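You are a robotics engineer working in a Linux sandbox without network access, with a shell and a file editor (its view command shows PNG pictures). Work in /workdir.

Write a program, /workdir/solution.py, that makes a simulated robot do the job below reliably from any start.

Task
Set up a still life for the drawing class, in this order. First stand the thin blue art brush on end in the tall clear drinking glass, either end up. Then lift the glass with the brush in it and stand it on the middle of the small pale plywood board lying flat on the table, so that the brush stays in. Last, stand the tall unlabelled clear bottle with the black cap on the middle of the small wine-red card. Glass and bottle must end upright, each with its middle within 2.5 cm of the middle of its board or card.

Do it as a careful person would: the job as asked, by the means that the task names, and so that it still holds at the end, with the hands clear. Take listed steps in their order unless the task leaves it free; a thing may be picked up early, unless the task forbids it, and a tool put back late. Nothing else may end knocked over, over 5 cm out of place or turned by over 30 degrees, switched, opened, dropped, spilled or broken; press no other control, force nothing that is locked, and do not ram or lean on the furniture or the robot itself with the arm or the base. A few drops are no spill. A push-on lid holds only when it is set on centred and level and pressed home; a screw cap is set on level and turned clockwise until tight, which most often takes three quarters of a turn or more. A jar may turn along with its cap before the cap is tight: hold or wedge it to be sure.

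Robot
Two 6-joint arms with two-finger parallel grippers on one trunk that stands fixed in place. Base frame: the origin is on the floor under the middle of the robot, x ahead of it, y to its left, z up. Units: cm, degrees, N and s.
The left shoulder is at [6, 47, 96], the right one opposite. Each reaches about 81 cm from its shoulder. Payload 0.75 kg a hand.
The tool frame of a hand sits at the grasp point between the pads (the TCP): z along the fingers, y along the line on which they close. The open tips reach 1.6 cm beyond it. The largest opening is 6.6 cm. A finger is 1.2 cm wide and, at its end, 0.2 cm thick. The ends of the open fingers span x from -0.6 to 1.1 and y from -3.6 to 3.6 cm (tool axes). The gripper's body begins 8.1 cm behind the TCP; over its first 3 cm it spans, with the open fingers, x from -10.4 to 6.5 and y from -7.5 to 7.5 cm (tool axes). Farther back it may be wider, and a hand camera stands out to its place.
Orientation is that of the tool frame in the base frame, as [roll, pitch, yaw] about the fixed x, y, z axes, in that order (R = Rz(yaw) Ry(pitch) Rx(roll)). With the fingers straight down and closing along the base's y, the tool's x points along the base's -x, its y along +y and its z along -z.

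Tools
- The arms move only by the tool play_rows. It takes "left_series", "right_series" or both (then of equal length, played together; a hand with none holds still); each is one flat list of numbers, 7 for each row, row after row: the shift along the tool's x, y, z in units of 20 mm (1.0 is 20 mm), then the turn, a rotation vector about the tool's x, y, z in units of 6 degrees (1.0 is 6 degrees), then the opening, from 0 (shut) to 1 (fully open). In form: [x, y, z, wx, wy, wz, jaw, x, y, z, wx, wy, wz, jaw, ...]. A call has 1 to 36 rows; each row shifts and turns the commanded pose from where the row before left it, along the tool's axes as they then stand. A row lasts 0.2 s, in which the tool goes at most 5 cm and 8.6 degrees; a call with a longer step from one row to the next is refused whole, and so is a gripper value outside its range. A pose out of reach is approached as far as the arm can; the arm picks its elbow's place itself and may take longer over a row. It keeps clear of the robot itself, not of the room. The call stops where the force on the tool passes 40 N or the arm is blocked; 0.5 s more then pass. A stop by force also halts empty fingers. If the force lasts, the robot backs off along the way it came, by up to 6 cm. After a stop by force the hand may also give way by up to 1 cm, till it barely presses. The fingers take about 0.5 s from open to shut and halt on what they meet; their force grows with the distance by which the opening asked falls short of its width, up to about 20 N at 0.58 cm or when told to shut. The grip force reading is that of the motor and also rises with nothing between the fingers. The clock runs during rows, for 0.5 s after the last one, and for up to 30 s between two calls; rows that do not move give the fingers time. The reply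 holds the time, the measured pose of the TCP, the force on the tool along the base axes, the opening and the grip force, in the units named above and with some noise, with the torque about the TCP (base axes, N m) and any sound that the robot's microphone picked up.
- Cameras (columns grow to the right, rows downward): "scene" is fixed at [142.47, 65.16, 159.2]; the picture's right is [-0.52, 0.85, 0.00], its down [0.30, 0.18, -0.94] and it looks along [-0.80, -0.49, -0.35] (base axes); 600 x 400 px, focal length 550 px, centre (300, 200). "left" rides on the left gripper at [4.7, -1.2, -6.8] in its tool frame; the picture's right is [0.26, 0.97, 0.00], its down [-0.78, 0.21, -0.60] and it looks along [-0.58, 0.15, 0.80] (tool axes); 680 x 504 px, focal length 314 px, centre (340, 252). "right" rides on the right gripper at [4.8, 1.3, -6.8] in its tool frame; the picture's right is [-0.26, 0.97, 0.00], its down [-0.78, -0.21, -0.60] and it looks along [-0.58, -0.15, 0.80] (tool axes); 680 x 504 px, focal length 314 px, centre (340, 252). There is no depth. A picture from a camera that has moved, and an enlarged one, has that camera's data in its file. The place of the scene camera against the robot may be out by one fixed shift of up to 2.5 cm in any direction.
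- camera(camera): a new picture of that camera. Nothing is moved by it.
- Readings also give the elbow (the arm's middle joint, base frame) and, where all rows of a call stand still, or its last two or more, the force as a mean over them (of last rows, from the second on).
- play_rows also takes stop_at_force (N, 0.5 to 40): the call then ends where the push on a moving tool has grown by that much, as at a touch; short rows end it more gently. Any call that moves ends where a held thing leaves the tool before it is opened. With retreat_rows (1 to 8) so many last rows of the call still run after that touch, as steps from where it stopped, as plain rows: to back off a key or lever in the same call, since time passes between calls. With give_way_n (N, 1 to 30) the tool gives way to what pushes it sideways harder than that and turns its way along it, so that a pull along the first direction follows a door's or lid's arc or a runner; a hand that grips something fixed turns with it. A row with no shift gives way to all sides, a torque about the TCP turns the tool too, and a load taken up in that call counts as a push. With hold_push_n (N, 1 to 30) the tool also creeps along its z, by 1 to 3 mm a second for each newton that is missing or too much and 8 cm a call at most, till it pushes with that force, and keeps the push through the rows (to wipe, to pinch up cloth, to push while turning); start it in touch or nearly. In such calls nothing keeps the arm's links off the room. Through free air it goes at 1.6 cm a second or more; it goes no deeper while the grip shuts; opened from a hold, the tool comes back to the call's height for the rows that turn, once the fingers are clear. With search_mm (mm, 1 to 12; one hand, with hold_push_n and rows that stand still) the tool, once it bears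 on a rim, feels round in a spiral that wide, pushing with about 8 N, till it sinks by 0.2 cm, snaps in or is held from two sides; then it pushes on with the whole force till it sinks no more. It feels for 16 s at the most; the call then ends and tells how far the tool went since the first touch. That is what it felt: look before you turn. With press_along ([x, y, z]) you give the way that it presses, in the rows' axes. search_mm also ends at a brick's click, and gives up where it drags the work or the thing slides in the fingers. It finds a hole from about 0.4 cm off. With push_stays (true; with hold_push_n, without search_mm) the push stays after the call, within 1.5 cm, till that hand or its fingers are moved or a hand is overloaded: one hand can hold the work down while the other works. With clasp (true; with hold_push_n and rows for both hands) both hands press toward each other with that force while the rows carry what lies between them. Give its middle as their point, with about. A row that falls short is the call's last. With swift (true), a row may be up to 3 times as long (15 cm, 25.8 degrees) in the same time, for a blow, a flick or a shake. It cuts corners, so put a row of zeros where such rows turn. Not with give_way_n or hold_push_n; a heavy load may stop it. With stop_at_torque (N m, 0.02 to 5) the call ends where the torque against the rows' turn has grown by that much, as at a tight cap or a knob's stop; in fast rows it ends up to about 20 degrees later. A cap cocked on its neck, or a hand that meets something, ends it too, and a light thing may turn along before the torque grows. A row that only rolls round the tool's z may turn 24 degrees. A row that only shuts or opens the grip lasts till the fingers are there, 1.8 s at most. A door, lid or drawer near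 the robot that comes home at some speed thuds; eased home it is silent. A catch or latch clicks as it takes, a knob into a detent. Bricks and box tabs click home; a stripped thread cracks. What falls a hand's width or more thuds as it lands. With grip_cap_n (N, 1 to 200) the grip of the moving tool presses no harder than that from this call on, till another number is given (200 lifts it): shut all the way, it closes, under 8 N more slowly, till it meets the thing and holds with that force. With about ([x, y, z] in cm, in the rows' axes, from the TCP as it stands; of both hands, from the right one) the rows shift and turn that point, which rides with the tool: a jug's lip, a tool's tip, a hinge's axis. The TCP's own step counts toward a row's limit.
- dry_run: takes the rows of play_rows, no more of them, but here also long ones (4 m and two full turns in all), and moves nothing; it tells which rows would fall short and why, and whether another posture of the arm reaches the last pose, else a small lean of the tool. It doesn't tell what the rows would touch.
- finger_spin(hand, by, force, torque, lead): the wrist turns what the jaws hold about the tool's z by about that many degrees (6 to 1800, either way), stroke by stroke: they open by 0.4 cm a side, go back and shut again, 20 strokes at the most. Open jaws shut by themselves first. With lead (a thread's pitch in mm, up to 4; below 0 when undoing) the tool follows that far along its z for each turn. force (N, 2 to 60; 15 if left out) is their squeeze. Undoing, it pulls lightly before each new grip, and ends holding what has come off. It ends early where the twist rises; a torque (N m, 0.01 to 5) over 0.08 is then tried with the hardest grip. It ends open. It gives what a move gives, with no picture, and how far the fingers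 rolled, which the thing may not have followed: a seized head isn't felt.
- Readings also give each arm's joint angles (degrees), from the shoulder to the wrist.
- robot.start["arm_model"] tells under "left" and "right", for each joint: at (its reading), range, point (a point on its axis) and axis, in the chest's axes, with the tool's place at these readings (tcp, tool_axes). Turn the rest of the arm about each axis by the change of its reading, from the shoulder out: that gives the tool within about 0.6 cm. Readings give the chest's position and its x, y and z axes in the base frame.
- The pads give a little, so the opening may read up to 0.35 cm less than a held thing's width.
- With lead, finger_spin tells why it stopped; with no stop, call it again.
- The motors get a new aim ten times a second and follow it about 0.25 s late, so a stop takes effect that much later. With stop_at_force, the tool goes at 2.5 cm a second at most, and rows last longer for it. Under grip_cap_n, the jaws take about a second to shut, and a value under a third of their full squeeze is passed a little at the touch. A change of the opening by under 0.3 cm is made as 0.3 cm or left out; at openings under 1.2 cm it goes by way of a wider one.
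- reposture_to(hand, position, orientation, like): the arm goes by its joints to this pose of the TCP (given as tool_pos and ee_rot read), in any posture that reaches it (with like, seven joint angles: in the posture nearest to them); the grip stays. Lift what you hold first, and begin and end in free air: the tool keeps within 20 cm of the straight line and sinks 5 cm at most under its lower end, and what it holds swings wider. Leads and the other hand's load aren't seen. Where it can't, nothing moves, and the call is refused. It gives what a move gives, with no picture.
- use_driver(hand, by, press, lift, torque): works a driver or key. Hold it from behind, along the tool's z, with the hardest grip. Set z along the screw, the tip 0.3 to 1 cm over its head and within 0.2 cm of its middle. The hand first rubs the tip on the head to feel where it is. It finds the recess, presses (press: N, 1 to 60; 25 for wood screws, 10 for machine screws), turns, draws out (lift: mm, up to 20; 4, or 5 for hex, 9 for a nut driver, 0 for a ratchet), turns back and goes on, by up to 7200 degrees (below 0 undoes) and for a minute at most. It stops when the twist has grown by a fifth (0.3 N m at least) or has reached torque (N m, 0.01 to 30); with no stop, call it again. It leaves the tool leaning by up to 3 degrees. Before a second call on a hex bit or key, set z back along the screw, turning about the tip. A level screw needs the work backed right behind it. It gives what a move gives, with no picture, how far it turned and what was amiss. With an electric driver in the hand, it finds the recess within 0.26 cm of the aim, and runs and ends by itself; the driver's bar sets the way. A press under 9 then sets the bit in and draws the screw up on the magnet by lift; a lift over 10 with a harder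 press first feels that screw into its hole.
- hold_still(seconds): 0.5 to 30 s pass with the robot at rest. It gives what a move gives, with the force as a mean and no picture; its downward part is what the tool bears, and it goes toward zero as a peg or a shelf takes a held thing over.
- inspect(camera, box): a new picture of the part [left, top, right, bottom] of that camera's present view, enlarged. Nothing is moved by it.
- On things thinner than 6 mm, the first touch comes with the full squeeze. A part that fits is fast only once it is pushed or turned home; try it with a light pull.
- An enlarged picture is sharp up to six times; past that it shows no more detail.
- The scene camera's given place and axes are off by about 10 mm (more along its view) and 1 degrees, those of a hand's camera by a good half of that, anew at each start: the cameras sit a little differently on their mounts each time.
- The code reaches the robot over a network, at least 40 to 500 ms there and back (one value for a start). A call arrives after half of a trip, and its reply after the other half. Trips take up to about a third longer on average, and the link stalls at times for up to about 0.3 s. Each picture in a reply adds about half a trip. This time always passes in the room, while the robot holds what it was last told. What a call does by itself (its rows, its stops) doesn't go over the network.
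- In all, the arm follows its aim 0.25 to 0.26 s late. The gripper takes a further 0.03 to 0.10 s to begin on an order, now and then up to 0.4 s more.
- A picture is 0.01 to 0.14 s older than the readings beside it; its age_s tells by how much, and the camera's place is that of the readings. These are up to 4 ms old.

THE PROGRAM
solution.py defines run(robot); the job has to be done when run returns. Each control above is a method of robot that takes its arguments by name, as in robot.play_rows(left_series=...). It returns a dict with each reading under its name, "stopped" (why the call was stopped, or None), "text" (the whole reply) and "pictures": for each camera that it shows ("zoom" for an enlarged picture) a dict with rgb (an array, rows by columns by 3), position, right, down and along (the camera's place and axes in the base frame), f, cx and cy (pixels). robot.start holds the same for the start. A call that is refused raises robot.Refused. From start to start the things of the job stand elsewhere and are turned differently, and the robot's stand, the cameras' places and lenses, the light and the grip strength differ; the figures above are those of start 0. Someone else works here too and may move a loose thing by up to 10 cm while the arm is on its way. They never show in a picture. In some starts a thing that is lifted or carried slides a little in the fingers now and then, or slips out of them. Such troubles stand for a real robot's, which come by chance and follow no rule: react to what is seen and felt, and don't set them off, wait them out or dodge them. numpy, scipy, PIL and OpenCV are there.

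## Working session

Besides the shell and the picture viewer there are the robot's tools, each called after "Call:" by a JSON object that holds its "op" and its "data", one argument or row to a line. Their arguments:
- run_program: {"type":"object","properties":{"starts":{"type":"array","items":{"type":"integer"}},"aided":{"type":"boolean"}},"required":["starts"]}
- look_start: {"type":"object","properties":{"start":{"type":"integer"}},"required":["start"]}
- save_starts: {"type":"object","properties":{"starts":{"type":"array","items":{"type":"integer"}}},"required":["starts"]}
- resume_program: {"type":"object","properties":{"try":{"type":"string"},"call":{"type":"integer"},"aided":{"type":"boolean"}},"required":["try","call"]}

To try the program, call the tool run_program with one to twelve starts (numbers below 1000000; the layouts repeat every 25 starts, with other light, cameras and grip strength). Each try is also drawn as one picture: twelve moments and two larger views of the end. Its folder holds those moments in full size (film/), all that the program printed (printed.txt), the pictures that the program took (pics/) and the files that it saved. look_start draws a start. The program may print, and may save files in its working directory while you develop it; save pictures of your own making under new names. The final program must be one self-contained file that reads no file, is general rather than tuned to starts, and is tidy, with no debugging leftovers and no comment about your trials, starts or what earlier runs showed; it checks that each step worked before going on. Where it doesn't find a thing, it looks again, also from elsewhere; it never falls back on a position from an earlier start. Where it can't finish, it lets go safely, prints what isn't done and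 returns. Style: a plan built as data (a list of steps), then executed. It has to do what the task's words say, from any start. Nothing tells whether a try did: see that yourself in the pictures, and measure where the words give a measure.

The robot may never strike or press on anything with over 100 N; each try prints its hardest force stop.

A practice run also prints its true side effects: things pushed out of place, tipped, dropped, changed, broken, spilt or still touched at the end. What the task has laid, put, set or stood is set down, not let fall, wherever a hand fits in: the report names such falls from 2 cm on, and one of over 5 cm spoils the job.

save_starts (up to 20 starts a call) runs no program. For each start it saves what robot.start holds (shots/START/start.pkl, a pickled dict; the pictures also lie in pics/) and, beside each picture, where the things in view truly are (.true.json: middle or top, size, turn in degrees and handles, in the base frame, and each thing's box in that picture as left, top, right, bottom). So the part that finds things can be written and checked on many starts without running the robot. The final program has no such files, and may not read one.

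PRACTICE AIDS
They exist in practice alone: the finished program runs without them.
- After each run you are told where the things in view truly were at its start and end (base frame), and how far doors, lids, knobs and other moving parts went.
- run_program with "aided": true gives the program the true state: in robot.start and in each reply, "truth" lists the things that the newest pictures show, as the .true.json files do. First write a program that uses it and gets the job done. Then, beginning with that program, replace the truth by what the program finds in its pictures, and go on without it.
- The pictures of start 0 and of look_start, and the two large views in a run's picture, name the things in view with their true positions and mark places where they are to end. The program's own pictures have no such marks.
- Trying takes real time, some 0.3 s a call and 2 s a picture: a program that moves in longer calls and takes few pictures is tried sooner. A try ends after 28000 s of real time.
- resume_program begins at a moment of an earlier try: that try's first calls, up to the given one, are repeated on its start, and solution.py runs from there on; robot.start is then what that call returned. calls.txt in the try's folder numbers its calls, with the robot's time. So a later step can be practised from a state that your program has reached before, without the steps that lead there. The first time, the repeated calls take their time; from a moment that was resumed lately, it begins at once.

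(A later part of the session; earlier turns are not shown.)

```bash
cd /workdir && cat src/5_stand.py
```

```text
# ---------------------------------------------------------------- glass and bottle onto board and card

@dataclass(frozen=True)
class SideGrip:
    below: float        # the TCP below the origin of the thing's outline
    pitch: float        # of the fingers, so that the gripper clears the table
    widths: tuple       # the range of openings at which the thing is held
    over: Thing         # what it has to clear on its way

    def tool(self, point, heading, back=0.0, up=0.0):
        return point - back * along(heading) + up * UP, side_grip(heading, self.pitch)


SIDE_GRIPS = {GLASS: SideGrip(3.5, 13.0, (5.0, 6.45), BOARD), BOTTLE: SideGrip(2.4, 3.0, (2.0, 4.6), CARD)}
STATIONS = [(14.0, 9.0), (8.5, 4.5), (4.2, 1.8)]    # behind and above the grip, where the hand looks
CLEAR = 1.8                                         # under a carried thing
DRAG = 0.3                                          # how far the open fingers may draw it back with them


def carry_height(cell, thing):
    """The height of a thing's origin while it is carried."""
    return max(TABLE + SIDE_GRIPS[thing].over.height + thing.height, cell.poses[thing][0][2]) + CLEAR


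def side_options(cell, arm, thing, point, stations, rise):
    """Cost of each heading from which the hand can come to a grip point and go straight up from it."""
    options = {}
    for aside in range(-84, 85, 7):
        heading = bearing(point - arm.shoulder) + aside
        poses = [SIDE_GRIPS[thing].tool(point, heading, *station) for station in [*stations, (0, -0.7), (0, rise)]]
        path = arm.line(*poses, spare=0.7)
        if path is not None:
            room = (cell.gaps(arm, arm.hull(path), skip=thing)[:, 1:]).min()
            if room > 1.5:
                options[heading] = arm.strain(path) + 3 * ramp(room, 6, 1.5) + abs(abs(aside) - 30) / 60
    return options


def carry_way(cell, arm, thing, start, end, spare=0.0):
    """The way of a carried thing between two tool poses, bent round what stands between; None if there is none."""
    load = body(thing, compose(invert(start), (start[0] + SIDE_GRIPS[thing].below * UP, np.eye(3))))
    across = np.cross(UP, end[0] - start[0]) / max(apart(end[0], start[0]), 1)
    halfway = spin(Rotation.from_matrix(end[1] @ start[1].T).as_rotvec(degrees=True) / 2) @ start[1]
    for bend in (0, 5, -5, 10, -10, 16, -16):
        path = arm.line(start, ((start[0] + end[0]) / 2 + bend * across, halfway), end, spare=spare)
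        if path is None:
            continue
        gaps, pos = cell.gaps(arm, arm.hull(path, load=load), skip=thing)[:, 1:], arm.forward(path)[0]
        if thing is BOTTLE and BOARD in cell.poses:
            gaps = np.c_[gaps, [cell.beyond(BOARD, point) - 3.2 for point in pos]]
        gaps = np.c_[gaps, pos[:, 0] - WORK_AREA[0][0]]
        if np.all(gaps >= np.minimum(3.5, np.minimum(gaps[0], gaps[-1]) - 0.4)):
            return path
    return None


def plan_move(cell, thing, place):
    """The arm, and its headings for taking a thing and for setting it down on a place; None if there is none."""
    grip = SIDE_GRIPS[thing]
    source, goal = cell.poses[thing][0] - grip.below * UP, place + (thing.height - grip.below) * UP
    height = carry_height(cell, thing) - grip.below
    for arm in cell.nearest_arms((source + goal) / 2):
        cell.park(cell.other(arm))
        takes = side_options(cell, arm, thing, source, STATIONS, height - source[2])
        puts = side_options(cell, arm, thing, goal, STATIONS[1:], height - goal[2])
        if thing is GLASS and cell.lean is not None:
            takes = {way: cost + 3 * ramp(along(way) @ cell.lean, -0.3, -0.8) for way, cost in takes.items()}
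        for take, put in sorted(product(takes, puts), key=lambda p: takes[p[0]] + puts[p[1]] + abs(p[0] - p[1]) / 80):
            if carry_way(cell, arm, thing, grip.tool(source, take, up=height - source[2]),
                         grip.tool(goal, put, up=height - goal[2]), spare=0.4) is not None:
                return arm, take, put
    return None


def close_in(cell, arm, thing, heading):
    """Bring the open fingers round a standing thing from the side, station by station."""
    grip = SIDE_GRIPS[thing]
    below, nominal = grip.below, side_grip(heading, grip.pitch)
    sighting, first, uprights = None, None, []
    point, axes = cell.poses[thing][0] - below * UP, nominal
    for back, up in STATIONS + STATIONS[-1:] * 3:
        if first:
            arm.glide(grip.tool(point, heading, back, up)[0], axes, speed=0.35)
        view, before = arm.look(), point
        if first:
            sighting = search(view, thing, arm.pos + error.T @ (point + below * UP - arm.pos), 1.5)
        else:
            sighting = search(view, thing, point + below * UP, 5)
        if not sighting:
            raise cell.lose(thing)
        uprights.append(sighting.axes[:, 2])
        level = swing(unit(np.sum(uprights, axis=0)), UP)
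        offset = level @ (sighting.pos - arm.pos) - below * UP
        first = first or (arm.pos, sighting.pos - arm.pos)
        drift = bearing(arm.pos - first[0]) - bearing(level @ (first[1] - sighting.pos + arm.pos))
        yaw = np.clip((drift + 180) % 360 - 180, -5, 5) * ramp(apart(arm.pos, first[0]), 2, 8)
        error = spin(yaw * UP) @ level
        point, axes = arm.pos + spin(yaw * UP) @ offset, error.T @ nominal
        cell.poses[thing] = np.r_[point[:2], cell.poses[thing][0][2]], np.eye(3)
        aside = abs(np.cross(along(heading), point - arm.pos)[2])
        if back == STATIONS[-1][0] and aside < (0.2 if thing is GLASS else 0.4) and apart(point, before) < 0.6:
            break
    else:
        if aside > 0.5:
            raise Trouble(f"the hand won't line up with the {thing.name}")
    arm.glide(point - 0.5 * along(heading), axes, speed=0.2)
    return point


def check_hold(arm):
    """Note how the glass or bottle hangs in the fingers now, by the hand's own camera."""
    thing, view = arm.held, arm.look()
    sighting = search(view, thing, arm.carried[0] - 0.8 * UP, 2.6, lean=12, credit=0.25)
    if not sighting or sighting.pos[2] - arm.pos[2] < SIDE_GRIPS[thing].below - 2:
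        raise Trouble(f"the {thing.name} has slid in the fingers")
    arm.hold = compose(invert(arm.pose), (sighting.pos, sighting.axes))


def steady(arm, level):
    """Bring the held thing upright and its origin to a height, however it has slid."""
    for _ in range(3):
        check_hold(arm)
        rise, axis, righting = level - arm.carried[0][2], arm.hold[1][:, 2], np.eye(3)
        if axis @ arm.plumb < np.cos(np.radians(3.5)):
            righting, arm.plumb = swing(axis, arm.plumb), axis
            arm.taken_at = arm.taken_at[0], arm.taken_at[1] @ righting
        elif abs(rise) < 0.5:
            return
        arm.glide(arm.pos + rise * UP, arm.axes @ righting, speed=0.2, within=0.3)


def lift_standing(cell, arm, thing, heading):
    """Grip a standing thing and raise it for carrying; gives the height at which this arm then has its origin."""
    grip, rise = SIDE_GRIPS[thing], carry_height(cell, thing) - cell.poses[thing][0][2]
    cell.travel(arm, arm.solve(*grip.tool(cell.poses[thing][0] - grip.below * UP, heading, *STATIONS[0])))
    point = close_in(cell, arm, thing, heading)
    arm.set_jaw(0)
    if not grip.widths[0] < arm.width < grip.widths[1]:
        raise Trouble(f"the fingers missed the {thing.name}")
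    arm.held, arm.taken_at = thing, arm.pose
    arm.hold = compose(invert(arm.pose), (point + grip.below * UP, np.eye(3)))
    del cell.poses[thing]
    check_hold(arm)
    arm.plumb, level = arm.hold[1][:, 2], arm.carried[0][2] + rise
    arm.glide(*shifted(arm.pose, rise * UP), speed=0.2, within=0.3)
    steady(arm, level)
    return level


def carry(cell, arm, place, swivel, level):
    """Take the held thing over a place, with a look at the hold before it can pass an edge there."""
    for short_of in (14.5, 0):
        end = np.r_[place[:2], arm.pos[2] + level - arm.carried[0][2]], spin(swivel * UP) @ arm.taken_at[1]
        path = carry_way(cell, arm, arm.held, arm.pose, end)
        if path is None:
            raise Trouble(f"there is no clear way for the {arm.held.name}")
        count = np.argmax([apart(pos, place) < short_of for pos in arm.forward(path)[0]] + [True])
        if count > 1:
            arm.follow(path[:count], 0.3)
            steady(arm, level)


def release_standing(cell, arm, farthest):
    """Lower the held thing until it stands, and draw the fingers back low enough not to catch on a collar."""
    thing = arm.held
    arm.touch_down(arm.pose, farthest)
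    place, touched, back = arm.carried[0], arm.pose, -along(bearing(arm.axes[:, 2]))
    arm.set_jaw(min(arm.width + 2, OPENING))
    arm.held = None
    cell.poses[thing] = np.r_[place[:2], cell.rest(place) + thing.height], np.eye(3)
    for sink in (1.2, 2.4):
        arm.glide(*shifted(touched, -sink * UP), speed=0.2, free=False)
        if arm.jaw < 1:
            arm.set_jaw(OPENING)
        arm.glide(*shifted(touched, 4 * back - sink * UP), speed=0.25)
        sighting = search(arm.look(), thing, place + 1.5 * back, 3.5)
        if not sighting or (sighting.pos - place) @ back < 2.5:
            break
    arm.glide(*shifted(touched, STATIONS[1][0] * back + STATIONS[1][1] * UP), speed=0.25)


def put_standing_down(cell, arm):
    """Set the held glass or bottle down where it is, or where it was taken if the board's edge may be under it."""
    if BOARD not in cell.poses or abs(cell.beyond(BOARD, arm.pos)) < 4.2:
        pos, axes = arm.taken_at
        path = carry_way(cell, arm, arm.held, arm.pose, (np.r_[pos[:2], arm.pos[2]], axes))
        if path is not None:
            arm.follow(path, 0.3)
    release_standing(cell, arm, 8.0)


def on_target(cell, thing, target):
    """Points on the target and on the thing when that stands on it."""
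    pose = cell.poses[target]
    return np.vstack([extent(target, pose), extent(thing, shifted(pose, thing.height * UP))])


def stand_on(thing, target, cell):
    """Carry the glass or the bottle low over the table, line it up by the other hand's camera and set it down."""
    cell.find([BOARD, CARD, GLASS, BOTTLE])
    move = plan_move(cell, thing, cell.poses[target][0])
    if not move:
        raise cell.lose(thing, f"can't be brought to the {target.name}")
    arm, take, put = move
    height = carry_height(cell, thing)
    level = lift_standing(cell, arm, thing, take)
    watcher, views, offset = cell.other(arm), None, np.zeros(3)
    for _ in range(6):
        middle = cell.poses[target][0]
        carry(cell, arm, middle + offset, put - take, level)
        expected = np.r_[(arm.pos - offset)[:2], height + arm.carried[0][2] - level]
        from_here = [cell.anchor(watcher.look(), target)] if views else []
        views = views or cell.watch(watcher, target, on_target(cell, thing, target), 36, 48)
        for view in chain(from_here, views):
            sighting = view and search(view, thing, expected, 4, lean=9, credit=0.18)
            if sighting or apart(middle, cell.poses[target][0]) > 0:
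                break
        else:
            raise Trouble(f"can't see the {thing.name} over the {target.name}")
        if apart(middle, cell.poses[target][0]) > 0:
            views = None
            continue
        foot = sighting.foot(thing, expected[2] - thing.height)
        offset = (arm.pos - foot) * [1, 1, 0]
        if apart(foot, middle) < 1.2:
            break
    else:
        raise Trouble(f"the {thing.name} won't line up with the {target.name}")
    carry(cell, arm, middle + offset + DRAG * along(put), put - take, level)
    release_standing(cell, arm, CLEAR + 3)


def stands_on(thing, target, cell):
    """Look whether the thing stands upright well within the allowed distance of the target's middle."""
    cell.find([thing, target])
    middle = cell.poses[target][0]
    if apart(cell.poses[thing][0], middle) > 7:
        return False
    for view in cell.watch(cell.nearest_arms(middle)[0], target, on_target(cell, thing, target), 34, 48):
        middle = cell.poses[target][0]
        sighting = search(view, thing, middle + thing.height * UP, 5)
        if sighting:
            foot = sighting.foot(thing, middle[2])
            cell.poses[thing] = np.r_[foot[:2], middle[2] + thing.height], np.eye(3)
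            return apart(foot, middle) < 1.9
    cell.lose(thing)
    return False
```

```bash
cd /workdir && cat src/6_brush.py src/7_plan.py devwrap.py
```

```text
# ---------------------------------------------------------------- the brush into the glass

PINCH = np.array([0.25, 0.0, 1.1])      # where a thing pinched off the table lies in the tool frame
BRUSH_JAW = 2.6                         # opening with which the fingers come down round the brush
LEAN = 7.0                              # of the brush as it goes in, so that it settles away from the hand


@dataclass(frozen=True)
class BrushGrip:
    """A grip near one end of the brush, with the longer part along the tool's -x."""
    end: int            # 1 if the bristles go in first, -1 if the handle does
    length: float       # of the longer part
    tilt: float         # of the fingers toward the longer part
    roll: float         # about the brush

    @property
    def tip(self):
        return BRUSH_ENDS[self.end > 0]

    def tool(self, brush):
        axes = turn("ZXY", bearing(self.end * brush[1][:, 0]), self.roll, 180 - self.tilt)
        return brush[0] + (self.tip - self.length * self.end) * brush[1][:, 0] - axes @ PINCH, axes

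    def stations(self, brush):
        """The places from which the hand looks at the brush as it comes down."""
        pos, axes = self.tool(brush)
        return [(pos + axes @ way, axes) for way in ([2.5, 0, -13], [0, 0, -5.5], [0, 0, -2.2])]


def entry_poses(rim, heading, hold, grip):
    """Tool poses with the brush's tip over the rim, then on the floor of the glass, then drawn back."""
    ahead, down = along(heading), grip.end * hold[1][:, 0]
    axes = side_grip(heading, LEAN + np.degrees(np.arctan2(down[2], -down[0])))
    axes = swing(axes @ down, -unit(UP + np.tan(np.radians(LEAN)) * ahead)) @ axes
    tip = axes @ (hold[0] + grip.tip * hold[1][:, 0])
    over, inside = rim + 2.5 * UP + 0.2 * ahead - tip, rim - (GLASS_FLOOR - 0.4) * UP - 0.8 * ahead - tip
    inside[2] = max(inside[2], rim[2] + 2.2)
    return [(over, axes), (inside, axes), (inside - 8 * ahead + 4 * UP, axes)]


def plan_entry(cell, arm, hold, grip):
    """The cost and heading of the best way to put the held brush into the glass."""
    rim, best = cell.poses[GLASS][0], (np.inf, None)
    for aside in range(-80, 81, 8):
        heading = bearing(rim - arm.shoulder) + aside
        path = arm.line(*entry_poses(rim, heading, hold, grip), spare=0.7)
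        if path is not None:
            room = cell.gaps(arm, arm.hull(path), skip=GLASS).min()
            if room > 2:
                best = min(best, (arm.strain(path) + 2 * ramp(room, 7, 2) + abs(aside - 30) / 100, heading))
    return best


def room_at_brush(cell, arm, path):
    """How far a hand stays from the other things as it comes down to the brush."""
    return min(cell.gaps(arm, arm.hull(path, jaw=5))[:, 1:].min(), 3 * cell.beyond(BOARD, arm.forward(path[-1])[0]) - 5)


def plan_brush_grip(cell, least_room):
    """The best arm and grip among those that can also put the brush into the glass; None if there is none."""
    brush = cell.poses[BRUSH]
    for arm in cell.nearest_arms(brush[0]):
        cell.park(cell.other(arm))
        options = []
        for (end, length), tilt in product(((1, 16.6), (1, 20.0), (-1, 16.0), (-1, 17.8)), range(-15, 36, 10)):
            entry = None
            for roll in range(-32, 33, 8):
                grip = BrushGrip(end, length, tilt, roll)
                path = arm.line(*grip.stations(brush), shifted(grip.tool(brush), -0.7 * UP), spare=0.4)
                room = -np.inf if path is None else room_at_brush(cell, arm, path)
                if room > least_room:
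                    entry = entry or plan_entry(cell, arm, compose(invert(grip.tool(brush)), brush), grip)
                    cost = arm.strain(path) + 6 * ramp(room, 5, 0.8) ** 2 + (roll / 14) ** 2 + abs(tilt - 12) / 40
                    if entry[1] is not None:
                        options.append((cost + 0.2 * abs(length - 16.4) + entry[0], grip))
        if options:
            return arm, min(options, key=lambda option: option[0])[1]
    return None


def make_room(cell):
    """Stand the glass aside, if there is a free spot that leaves a hand room to take the brush."""
    cell.park()
    stood, brush = cell.poses[GLASS], body(BRUSH, cell.poses[BRUSH])
    spots = [spot for spot in lattice(range(45, 61, 5), range(-45, 16, 5), [TABLE])
             if min(apart(spot, point) for point in brush) > 10 and apart(spot, cell.poses[BOTTLE][0]) > 18
             and min(cell.beyond(slab, spot) for slab in SLABS) > 7]
    for spot in sorted(spots, key=partial(apart, stood[0])):
        cell.poses[GLASS] = spot + GLASS.height * UP, stood[1]
        helps = plan_brush_grip(cell, 4.5)
        cell.poses[GLASS] = stood
        move = helps and plan_move(cell, GLASS, spot)
        if move:
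            arm, take, put = move
            carry(cell, arm, spot, put - take, lift_standing(cell, arm, GLASS, take))
            put_standing_down(cell, arm)
            return


def take_brush(cell):
    """Pinch the brush off the table, steering by the hand's own camera."""
    for room in (2.0, 3.0, 4.0):
        plan = plan_brush_grip(cell, room)
        if not plan:
            make_room(cell)
            plan = plan_brush_grip(cell, 1.0)
        if not plan:
            raise cell.lose(BRUSH, "lies where no hand can take it")
        (arm, grip), believed = plan, cell.poses[BRUSH]
        cell.travel(arm, arm.solve(*grip.stations(believed)[0]))
        sighting = search(arm.look(), BRUSH, believed[0], 8)
        if not sighting:
            raise cell.lose(BRUSH)
        cell.note(BRUSH, sighting)
        brush = sighting.pos, cell.poses[BRUSH][1]
        path = arm.line(arm.pose, *grip.stations(brush)[1:], shifted(grip.tool(brush), -0.9 * UP))
        if brush[1][:, 0] @ believed[1][:, 0] > 0.95 and path is not None and room_at_brush(cell, arm, path) > 0.8:
            break
    else:
        raise Trouble("found no steady way to the brush")
    for station, jaw, leeway in ((1, BRUSH_JAW, (0.6, 0.6, 0.5, 1, 1, 3)), (2, None, (0.3, 0.3, 0.2, 0.5, 0.5, 1))):
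        arm.glide(*grip.stations(brush)[station], speed=0.35)
        sighting = settle([arm.look()], BRUSH, (sighting.pos, sighting.axes), 0.5, leeway=leeway)
        if sighting.score < 0.3:
            raise cell.lose(BRUSH)
        brush = sighting.pos, spin(bearing(sighting.axes[:, 0]) * UP)
        if jaw:
            arm.set_jaw(jaw)
    pos, axes = grip.tool(brush)
    down = unit(axes[:, 1] * axes[2, 1] - UP)
    above = pos - 1.5 * down, axes
    arm.glide(*above, speed=0.25)
    arm.touch_down(above, 5.0, down)
    arm.set_jaw(1.5)
    arm.set_jaw(0)
    if not 0.15 < arm.width < 1.3:
        raise Trouble("the fingers missed the brush")
    arm.held, arm.hold = BRUSH, compose(invert(grip.tool(brush)), brush)
    arm.taken_at = arm.pose
    del cell.poses[BRUSH]
    arm.glide(*shifted(arm.pose, -6 * arm.axes[:, 2]), speed=0.3)
    return arm, grip


def sight_held_brush(cell, arm, grip):
    """The held brush's pose against the glass, from two places of the other hand."""
    rim, expected = cell.poses[GLASS][0], arm.carried
    points = np.vstack([extent(GLASS, cell.poses[GLASS]), body(BRUSH, expected)])
    pinch = arm.pos + arm.axes @ PINCH
    twists = spin(lattice(spread(4, 4), spread(28, 4), [0]) @ [np.cross(UP, arm.axes[:, 1]), arm.axes[:, 1], UP])
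    shifts = lattice(*[spread(3.5, 0.7)] * 2, spread(2.4, 1.2))
    places = (pinch + twists @ (expected[0] - pinch) + shifts[:, None]).reshape(-1, 3)
    axes = np.tile(twists @ expected[1], (len(shifts), 1, 1))
    views = []
    for view in cell.watch(cell.other(arm), GLASS, points, 36, 38):
        if apart(cell.poses[GLASS][0], rim) > 0:
            return None
        for earlier in views:
            if unit(view.eye - rim) @ unit(earlier.eye - rim) < 0.93:
                sighting = pick_brush_pose([view, earlier], places, axes)
                if sighting.score > 0.45:
                    return sighting.pos, sighting.axes
        views.append(view)
    raise Trouble("can't see the brush over the glass")


def put_brush_in_glass(cell):
    cell.find(THINGS)
    arm, grip = take_brush(cell)
    heading = None
    for _ in range(6):
        if heading is None:
            heading = plan_entry(cell, arm, arm.hold, grip)[1]
            if heading is None:
                raise Trouble("the brush can't be brought to the glass")
            cell.travel(arm, arm.solve(*entry_poses(cell.poses[GLASS][0], heading, arm.hold, grip)[0]))
        arm.glide(*entry_poses(cell.poses[GLASS][0], heading, arm.hold, grip)[0], speed=0.3, within=0.4)
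        brush = sight_held_brush(cell, arm, grip)
        if brush is None:
            heading = None
            continue
        arm.hold = compose(invert(arm.pose), brush)
        over, inside, away = entry_poses(cell.poses[GLASS][0], heading, arm.hold, grip)
        if arm.line(arm.pose, over, inside, away) is None:
            heading = None
        elif apart(body(BRUSH, brush)[-(grip.end > 0)], cell.poses[GLASS][0]) < 1.2:
            break
    else:
        raise Trouble("the brush won't line up with the glass")
    arm.glide(*over, speed=0.3, within=0.3)
    arm.glide(*inside, speed=0.3, free=False)
    arm.set_jaw(BRUSH_JAW)
    arm.held, cell.lean = None, along(heading)
    arm.glide(*away, speed=0.3)
    arm.set_jaw(OPENING)


def put_brush_back(cell, arm):
    """Lay the held brush down where it was taken."""
    tip = min(body(BRUSH, arm.carried), key=lambda point: point[2])
    if GLASS in cell.poses and apart(tip, cell.poses[GLASS][0]) < 5 and tip[2] < cell.poses[GLASS][0][2] + 1:
        arm.glide(*shifted(arm.pose, (cell.poses[GLASS][0][2] + 2 - tip[2]) * UP), speed=0.3)
    high, above = (shifted(arm.taken_at, -back * arm.taken_at[1][:, 2]) for back in (7, 2))
    cell.travel(arm, arm.solve(*high))
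    arm.glide(*above, speed=0.3)
    arm.touch_down(above, 5.0)
    arm.set_jaw(BRUSH_JAW)
    arm.held, cell.lost_at = None, arm.pos


def brush_is_in_glass(cell):
    """Look from two sides for the brush leaning from the floor of the glass over its rim."""
    if BRUSH in cell.poses:
        return False
    cell.find([GLASS])
    rim = cell.poses[GLASS][0]
    points = np.vstack([extent(GLASS, cell.poses[GLASS]), arc(4, 8, 0, 270, 4) + rim])
    ways, feet, ends = zip(*product(range(0, 360, 6), lattice(*[spread(2.1, 0.7)] * 2, [-GLASS_FLOOR]), (0, 1)))
    rising = unit(2.5 * np.array([along(way) for way in ways]) - feet)
    axis = rising * np.where(ends, -1, 1)[:, None]
    places = rim + feet - np.take(BRUSH_ENDS, ends)[:, None] * axis
    axes = np.stack([axis, unit(np.cross([1, 0, 0], axis)), np.cross(axis, unit(np.cross([1, 0, 0], axis)))], axis=2)
    views = []
    for view in islice(cell.watch(cell.nearest_arms(rim)[0], GLASS, points, 32, 40), 3):
        for earlier in views:
            sighting = pick_brush_pose([view, earlier], places, axes)
            if sighting.score > 0.45:
                top = max(body(BRUSH, (sighting.pos, sighting.axes)), key=lambda point: point[2])
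                cell.lean = along(bearing(top - rim))
                return True
        views.append(view)
    cell.lean = None
    return False


# ---------------------------------------------------------------- the plan

@dataclass(frozen=True)
class Step:
    aim: str
    do: callable
    holds: callable


PLAN = [
    Step("stand the brush in the glass", put_brush_in_glass, brush_is_in_glass),
    Step("stand the glass on the board", partial(stand_on, GLASS, BOARD), partial(stands_on, GLASS, BOARD)),
    Step("stand the bottle on the card", partial(stand_on, BOTTLE, CARD), partial(stands_on, BOTTLE, CARD)),
]
ATTEMPTS = 5    # at each step


def let_go(cell, arm):
    """Put back what a hand still holds, and get its open fingers away from the things."""
    if arm.held and not arm.slipped:
        arm.set_jaw(0)
    if arm.held and (arm.slipped or arm.width < 0.15):
        arm.held, arm.slipped, cell.lost_at = None, False, arm.pos
    if arm.held:
        (put_brush_back if arm.held is BRUSH else put_standing_down)(cell, arm)
    if arm.pos[0] > WORK_AREA[0][0] - 6 and arm.pos[2] < TABLE + 24:
        if arm.jaw < BRUSH_JAW / OPENING:
            arm.set_jaw(BRUSH_JAW if arm.pos[2] < TABLE + 6 else OPENING)
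        arm.withdraw()
    if arm.jaw < 1:
        arm.set_jaw(OPENING)


def guarded(action, cell):
    """An action's result; after a trouble, None, with the hands free again."""
    troubles = (Trouble, cell.robot.Refused)
    try:
        if not any(arm.held for arm in cell.arms.values()):
            return action(cell)
    except troubles as trouble:
        print(f"Trouble: {trouble}.")
    for arm in cell.arms.values():
        for _ in range(3):
            with suppress(*troubles):
                let_go(cell, arm)
                break
    return None


def run(robot):
    """Work at the first step that doesn't hold; after each attempt, check it and all steps before it."""
    cell, done, attempts = Cell(robot), 0, [0] * len(PLAN)
    while done < len(PLAN) and attempts[done] < ATTEMPTS:
        attempts[done] += 1
        guarded(PLAN[done].do, cell)
        done = next((k for k, step in enumerate(PLAN[:done + 1]) if not guarded(step.holds, cell)), done + 1)
    guarded(Cell.park, cell)
    print("Not done: " + "; ".join(step.aim for step in PLAN[done:]) + "." if PLAN[done:] else "Done.")


# ---- development logging
import pickle, time, traceback
from dataclasses import replace
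LOG, TXT, CLOCK = [], [], [0.0]
np.set_printoptions(precision=2, suppress=True, linewidth=200)
def say(*a): TXT.append(f'{CLOCK[0]:5.0f} ' + ' '.join(str(x) for x in a))
def _wrap(owner, name, after=None, before=None):
    f = owner[name] if isinstance(owner, dict) else getattr(owner, name)
    def g(*a, **k):
        if before: before(*a, **k)
        r = f(*a, **k)
        if after: after(r, *a, **k)
        return r
    owner.__setitem__(name, g) if isinstance(owner, dict) else setattr(owner, name, g)
_vinit = View.__init__
def _vi(self, picture, pose=None, fingers=()):
    _vinit(self, picture, pose, fingers); self.k = sum(e[0] == 'view' for e in LOG); LOG.append(('view', picture, pose, fingers, TRUTH[0]))
View.__init__ = _vi
TRUTH = [None]; FORCE = [{}]; NOW = [None]
def _near(arm):
    return ' '.join(f"{SHORT[t['name']]}{np.array(t['centre'])}" for t in NOW[0] or [] if SHORT.get(t['name']) in ('glass', 'bottle', 'brush') and apart(t['centre'], arm.pos) < 11)
SHORT = {'art brush': 'brush', 'tall glass': 'glass', 'drawing ink bottle': 'bottle', 'rough plywood blank': 'board', 'book cover board': 'card'}
def _truth(name):
    for t in TRUTH[0] or []:
        if SHORT.get(t['name']) == name: return f"true {np.array(t['centre']).round(1)}"
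    return ''
_search = search
def search(view, thing, near=None, *a, **k):
    r = _search(view, replace(thing, enough=-9), near, *a, **k); ok = r is not None and r.score > thing.enough - (0 if near is None else k.get('credit', 0.1))
    LOG.append(('search', view.k, (view.eye, view.axes), thing.name, near, a, k, r and (r.pos, r.axes, r.score)))
    say(f'  v{view.k} {thing.name}', 'wide' if near is None else 'near', r and f'{r.score:.2f} {r.pos} lean {np.degrees(r.axes[:2, 2]).round(1)} place {r.place.round(1)}', '' if ok else 'NO', _truth(thing.name))
    return r if ok else None
def _pb(r, views, places, axes):
    LOG.append(('pick', [v.k for v in views], [(v.eye, v.axes) for v in views], 'brush', (r.pos, r.axes, r.score)))
    say(f'  v{[v.k for v in views]} brush {r.score:.2f} ends', body(BRUSH, (r.pos, r.axes))[[0, -1]].round(1).tolist(), _truth('brush'))
_wrap(globals(), 'pick_brush_pose', _pb)
import sys
def _st(r, views, thing, *a, **k):
    if sys._getframe(2).f_code.co_name not in ('search', '<genexpr>', 'pick_brush_pose'):
        LOG.append(('search', views[0].k, (views[0].eye, views[0].axes), thing.name, None, a, k, (r.pos, r.axes, r.score)))
        say(f'  v{views[0].k} settle {thing.name} {r.score:.2f} {r.pos} yaw {bearing(r.axes[:, 0]):.1f} lean {np.degrees(r.axes[:2, 2]).round(1)}', _truth(thing.name))
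_wrap(globals(), 'settle', _st)
_wrap(globals(), 'plan_brush_grip', lambda r, c, room: say('brush grip', room, r and (r[0].side, r[1]), 'glass', c.poses[GLASS][0]))
_wrap(globals(), 'plan_move', lambda r, c, t, g: say('move', t.name, g, r and (r[0].side, round(r[1]), round(r[2]))))
_wrap(Arm, 'set_jaw', lambda r, s, w: say(s.side, 'jaw', w, '->', s.width, s.pos, _near(s)))
_wrap(Arm, 'follow', lambda r, s, path, speed=1, free=True: say(f'    {s.side[0]} to', s.forward(path[-1])[0], 'off', s.pos - s.forward(path[-1])[0], '' if free else 'touch', f'w{s.width} f{FORCE[0].get(s.side + "_finger_force")}' if s.held else '', _near(s)))
def _check(step):
    def holds(cell):
        say('CHECK', step.aim); r = step.holds(cell); say('  ->', r); LOG.append(('check', step.aim, r)); return r
    def do(cell):
        say('DO', step.aim); LOG.append(('do', step.aim)); return step.do(cell)
    return Step(step.aim, do, holds)
PLAN = [_check(step) for step in PLAN]
_wrap(Arm, 'look', lambda r, s: LOG.append(('state', r.k, s.side, {a.side: (a.pose, a.held and a.held.name, a.hold, a.taken_at, a.width) for a in CELL[0].arms.values()}, {t.name: p for t, p in CELL[0].poses.items()})))
CELL = [None]
_wrap(Cell, '__init__', lambda r, s, robot: CELL.__setitem__(0, s))
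_tinit = Trouble.__init__
def _ti(self, *a): _tinit(self, *a); say('TROUBLE', *a)
Trouble.__init__ = _ti
class _Robot:
    def __init__(s, r): s.r = r; s.start = r.start; s.Refused = r.Refused; s.n = 0
    def __getattr__(s, n):
        def f(**k):
            r = getattr(s.r, n)(**k); s.n += 1
            if 'clock' in r: CLOCK[0] = r['clock']
            if r.get('truth') and r.get('pictures'): TRUTH[0] = r['truth']
            NOW[0] = r.get('truth'); FORCE[0] = r
            if r.get('stopped') or 'out of reach' in r.get('text', ''): say('STOP call', s.n, r['stopped'], '|', r['text'][:400].replace('\n', ' '))
            elif 'sound' in r.get('text', '') or 'heard' in r.get('text', ''): say('SOUND call', s.n, r['text'][-200:].replace('\n', ' '))
            return r
        return f
_run = run
def run(robot):
    try: _run(_Robot(robot))
    except Exception: say(traceback.format_exc()); print('CRASH', traceback.format_exc()[-100:])
    finally:
        T = {SHORT.get(t['name']): t['centre'] for t in (robot.camera(camera='scene').get('truth') or [])} if robot.start.get('truth') else {}
        if all(n in T for n in SHORT.values()): print(f"OFF glass {apart(T['glass'], T['board']):.1f} bottle {apart(T['bottle'], T['card']):.1f}")
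        open('log.txt', 'w').write('\n'.join(TXT) + '\n'); pickle.dump(LOG, open('log.pkl', 'wb'))
```

Call:
{"op": "run_program", "data": {
  "starts": [50,53,54,55,56,57,58,59],
  "aided": true
}}

```text
start 50: the program ran to its end; ended at 432 s after 195 calls; force stops 0; side effects: none; picture: runs/023_start50/film.png
truly, at the start (base frame, cm): art brush middle [61.5, -28.0, 90.5], turned 131.0 degrees; tall glass middle [45.2, -28.2, 97.5], turned -54.0 degrees; rough plywood blank middle [55.5, -5.3, 90.9], turned 3.0 degrees; drawing ink bottle middle [61.5, 12.9, 101.4], turned -41.0 degrees; book cover board middle [45.7, 14.1, 90.1], turned -173.0 degrees
truly, at the end (base frame, cm): art brush middle [56.7, -4.3, 103.8], turned 44.0 degrees; tall glass middle [55.9, -5.2, 99.3], turned -81.0 degrees; rough plywood blank middle [55.5, -5.3, 90.9], turned 3.0 degrees; drawing ink bottle middle [46.1, 14.0, 101.7], turned -42.0 degrees; book cover board middle [45.7, 14.1, 90.1], turned -173.0 degrees; lid middle [46.1, 14.0, 112.6], turned -42.0 degrees
truly, parts that move: lino brayer roller turns from 0 (shut) to 360 (open) degrees: -4 at the start, -4 to -4 on the way, -4 at the end; wide brayer roller turns from 0 (shut) to 360 (open) degrees: -1.5 at the start, -1.5 to -1.5 on the way, -1.5 at the end; soap spray bottle trigger turns from 0 (shut) to 20 (open) degrees: -0 at the start, -0 to -0 on the way, -0 at the end
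Trouble: the brush isn't where it was.
Trouble: the glass has slid in the fingers.
Done.
OFF glass 0.4 bottle 0.4

start 53: the program ran to its end; ended at 426 s after 190 calls; force stops 0; side effects: none; picture: runs/023_start53/film.png
truly, at the start (base frame, cm): art brush middle [61.4, -34.4, 90.5], turned -150.0 degrees; tall glass middle [45.2, -25.3, 97.5], turned 141.0 degrees; rough plywood blank middle [46.2, -4.4, 90.9], turned 92.0 degrees; drawing ink bottle middle [63.5, 30.5, 101.4], turned -49.0 degrees; book cover board middle [44.1, 14.0, 90.1], turned 178.0 degrees; lid middle [63.5, 30.5, 112.3], turned -49.0 degrees
truly, at the end (base frame, cm): art brush middle [46.2, -2.6, 103.8], turned 81.0 degrees; tall glass middle [46.2, -3.9, 99.3], turned 162.0 degrees; rough plywood blank middle [46.2, -4.4, 90.9], turned 92.0 degrees; drawing ink bottle middle [44.6, 14.1, 101.7], turned -67.0 degrees; book cover board middle [44.1, 14.0, 90.1], turned 178.0 degrees; lid middle [44.6, 14.1, 112.6], turned -67.0 degrees
truly, parts that move: lino brayer roller turns from 0 (shut) to 360 (open) degrees: -4 at the start, -4 to -4 on the way, -4 at the end; wide brayer roller turns from 0 (shut) to 360 (open) degrees: -1.5 at the start, -1.5 to -1.5 on the way, -1.5 at the end; soap spray bottle trigger turns from 0 (shut) to 20 (open) degrees: -0 at the start, -0 to -0 on the way, -0 at the end
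Trouble: the glass has slid in the fingers.
Done.
OFF glass 0.5 bottle 0.5

start 54: the program ran to its end; ended at 378 s after 153 calls; force stops 0; side effects: none; picture: runs/023_start54/film.png
truly, at the start (base frame, cm): art brush middle [64.0, -30.1, 90.5], turned 53.0 degrees; tall glass middle [55.5, -14.7, 97.5], turned -132.0 degrees; rough plywood blank middle [53.5, 6.3, 90.9], turned 67.0 degrees; drawing ink bottle middle [58.7, 34.3, 101.4], turned 12.0 degrees; book cover board middle [46.5, 29.8, 90.1], turned 3.0 degrees; lid middle [58.7, 34.3, 112.3], turned 12.0 degrees
truly, at the end (base frame, cm): art brush middle [54.2, 8.0, 104.2], turned -116.0 degrees; tall glass middle [53.4, 6.3, 99.3], turned -117.0 degrees; rough plywood blank middle [53.5, 6.3, 90.9], turned 67.0 degrees; drawing ink bottle middle [46.7, 29.8, 101.7], turned 11.0 degrees; book cover board middle [46.5, 29.8, 90.1], turned 3.0 degrees; lid middle [46.7, 29.8, 112.6], turned 11.0 degrees
truly, parts that move: lino brayer roller turns from 0 (shut) to 360 (open) degrees: -4 at the start, -4 to -4 on the way, -4 at the end; wide brayer roller turns from 0 (shut) to 360 (open) degrees: -1.5 at the start, -1.5 to -1.5 on the way, -1.5 at the end
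Done.
OFF glass 0.1 bottle 0.2

start 55: the program ran to its end; ended at 689 s after 361 calls; force stops 0; side effects: brush jar art brush3 on the floor; brush jar broken; brush jar was dropped, not set down; tall glass was let fall 6069 cm into its place; picture: runs/023_start55/film.png
truly, at the start (base frame, cm): art brush middle [66.3, -26.2, 90.5], turned 129.0 degrees; tall glass middle [52.7, -10.8, 97.5], turned 90.0 degrees; rough plywood blank middle [59.3, 2.6, 90.9], turned 10.0 degrees; drawing ink bottle middle [69.3, 20.7, 101.4], turned -164.0 degrees; book cover board middle [53.9, 21.0, 90.1], turned 104.0 degrees
truly, at the end (base frame, cm): art brush middle [40.1, 5.6, 0.4], turned -124.0 degrees; tall glass middle [374.8, -8195.0, -5992.5], turned 97.0 degrees; rough plywood blank middle [59.3, 2.6, 90.9], turned 10.0 degrees; drawing ink bottle middle [69.3, 20.7, 101.4], turned -164.0 degrees; book cover board middle [53.9, 21.0, 90.1], turned 104.0 degrees; lid middle [69.3, 20.7, 112.3], turned -164.0 degrees
truly, parts that move: lino brayer roller turns from 0 (shut) to 360 (open) degrees: -4 at the start, -4 to -4 on the way, -4 at the end; wide brayer roller turns from 0 (shut) to 360 (open) degrees: -1.5 at the start, -1.5 to -1.5 on the way, -1.5 at the end
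Trouble: the glass has slid in the fingers.
Trouble: can't see the glass over the board.
Trouble: can't find the brush.
Trouble: the left arm was stopped: stopped in row 18 (left hand): the arm was blocked; the commanded pose is now the measured one.
Trouble: can't find the brush.
Trouble: the left arm was stopped: stopped in row 14 (left hand): the arm was blocked; the commanded pose is now the measured one.
Trouble: can't find the brush.
Trouble: can't find the brush.
Not done: stand the brush in the glass; stand the glass on the board; stand the bottle on the card.
OFF glass 8203.7 bottle 15.4

start 56: the program ran to its end; ended at 310 s after 136 calls; force stops 0; side effects: none; picture: runs/023_start56/film.png
truly, at the start (base frame, cm): art brush middle [59.8, -24.8, 90.5], turned -133.0 degrees; tall glass middle [46.0, -25.1, 97.5], turned -56.0 degrees; rough plywood blank middle [52.5, -2.6, 90.9], turned 31.0 degrees; drawing ink bottle middle [54.1, 23.1, 101.4], turned -84.0 degrees; book cover board middle [47.0, 13.2, 90.1], turned -90.0 degrees; lid middle [54.1, 23.1, 112.3], turned -84.0 degrees
truly, at the end (base frame, cm): art brush middle [54.1, -2.2, 103.9], turned 65.0 degrees; tall glass middle [53.3, -3.2, 99.3], turned -48.0 degrees; rough plywood blank middle [52.5, -2.6, 90.9], turned 31.0 degrees; drawing ink bottle middle [47.4, 13.3, 101.7], turned -89.0 degrees; book cover board middle [47.0, 13.2, 90.1], turned -90.0 degrees; lid middle [47.4, 13.3, 112.6], turned -89.0 degrees
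truly, parts that move: lino brayer roller turns from 0 (shut) to 360 (open) degrees: -4 at the start, -4 to -4 on the way, -4 at the end; wide brayer roller turns from 0 (shut) to 360 (open) degrees: -1.5 at the start, -1.5 to -1.5 on the way, -1.5 at the end
Done.
OFF glass 1.0 bottle 0.4

start 57: the program ran to its end; ended at 786 s after 292 calls; force stops 0; side effects: brush jar tipped; picture: runs/023_start57/film.png
truly, at the start (base frame, cm): art brush middle [60.5, -37.8, 90.5], turned -7.0 degrees; tall glass middle [48.7, -19.4, 97.5], turned -25.0 degrees; rough plywood blank middle [51.0, -4.9, 90.9], turned -180.0 degrees; drawing ink bottle middle [69.4, 12.2, 101.4], turned 23.0 degrees; book cover board middle [46.8, 20.9, 90.1], turned -84.0 degrees
truly, at the end (base frame, cm): art brush middle [65.5, -35.2, 90.5], turned -3.0 degrees; rough plywood blank middle [51.0, -4.9, 90.9], turned -180.0 degrees; drawing ink bottle middle [69.4, 12.2, 101.4], turned 23.0 degrees; book cover board middle [46.8, 20.9, 90.1], turned -84.0 degrees
truly, parts that move: lino brayer roller turns from 0 (shut) to 360 (open) degrees: -4 at the start, -4 to -4 on the way, -4 at the end; wide brayer roller turns from 0 (shut) to 360 (open) degrees: -1.5 at the start, -1.5 to -1.5 on the way, -1.5 at the end
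Trouble: can't see the brush over the glass.
Trouble: the brush isn't where it was.
Trouble: can't see the brush over the glass.
Trouble: can't see the brush over the glass.
Trouble: can't see the brush over the glass.
Not done: stand the brush in the glass; stand the glass on the board; stand the bottle on the card.

start 58: the program ran to its end; ended at 754 s after 253 calls; force stops 0; side effects: none; picture: runs/023_start58/film.png
truly, at the start (base frame, cm): art brush middle [64.8, -34.1, 90.5], turned 73.0 degrees; tall glass middle [54.9, -26.7, 97.5], turned -83.0 degrees; rough plywood blank middle [63.0, -8.5, 90.9], turned 85.0 degrees; drawing ink bottle middle [65.0, 28.7, 101.4], turned 42.0 degrees; book cover board middle [49.7, 17.5, 90.1], turned -168.0 degrees; lid middle [65.0, 28.7, 112.3], turned 42.0 degrees
truly, at the end (base frame, cm): art brush middle [57.0, -39.6, 90.5], turned 45.0 degrees; tall glass middle [54.9, -26.7, 97.5], turned -83.0 degrees; rough plywood blank middle [63.0, -8.5, 90.9], turned 85.0 degrees; drawing ink bottle middle [65.0, 28.7, 101.4], turned 42.0 degrees; book cover board middle [49.7, 17.5, 90.1], turned -168.0 degrees; lid middle [65.0, 28.7, 112.3], turned 42.0 degrees
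truly, parts that move: lino brayer roller turns from 0 (shut) to 360 (open) degrees: -4 at the start, -4 to -4 on the way, -4 at the end; wide brayer roller turns from 0 (shut) to 360 (open) degrees: -1.5 at the start, -1.5 to -1.5 on the way, -1.5 at the end
Trouble: the right arm was stopped: stopped in row 5 (right hand): the held thing left the tool; the commanded pose is now the measured one.
Trouble: can't see the brush over the glass.
Trouble: can't see the brush over the glass.
Trouble: the right arm was stopped: stopped in row 10 (right hand): the held thing left the tool; the commanded pose is now the measured one.
Trouble: can't see the brush over the glass.
Not done: stand the brush in the glass; stand the glass on the board; stand the bottle on the card.
OFF glass 19.9 bottle 19.0

start 59: the program ran to its end; ended at 383 s after 174 calls; force stops 0; side effects: none; picture: runs/023_start59/film.png
truly, at the start (base frame, cm): art brush middle [52.0, -40.6, 90.5], turned 115.0 degrees; tall glass middle [47.5, -22.0, 97.5], turned -99.0 degrees; rough plywood blank middle [50.4, -8.6, 90.9], turned -15.0 degrees; drawing ink bottle middle [55.0, 24.6, 101.4], turned -95.0 degrees; book cover board middle [54.1, 10.7, 90.1], turned 35.0 degrees; lid middle [55.0, 24.6, 112.3], turned -95.0 degrees
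truly, at the end (base frame, cm): art brush middle [49.9, -9.1, 103.8], turned 119.0 degrees; tall glass middle [50.5, -10.2, 99.3], turned -63.0 degrees; rough plywood blank middle [50.4, -8.6, 90.9], turned -15.0 degrees; drawing ink bottle middle [54.8, 11.3, 101.7], turned -100.0 degrees; book cover board middle [54.1, 10.7, 90.1], turned 35.0 degrees; lid middle [54.8, 11.3, 112.6], turned -100.0 degrees
truly, parts that move: lino brayer roller turns from 0 (shut) to 360 (open) degrees: -4 at the start, -4 to -4 on the way, -4 at the end; wide brayer roller turns from 0 (shut) to 360 (open) degrees: -1.5 at the start, -1.5 to -1.5 on the way, -1.5 at the end
Trouble: the right arm was stopped: stopped in row 8 (right hand): the held thing left the tool; the commanded pose is now the measured one.
Done.
OFF glass 1.6 bottle 0.9
```

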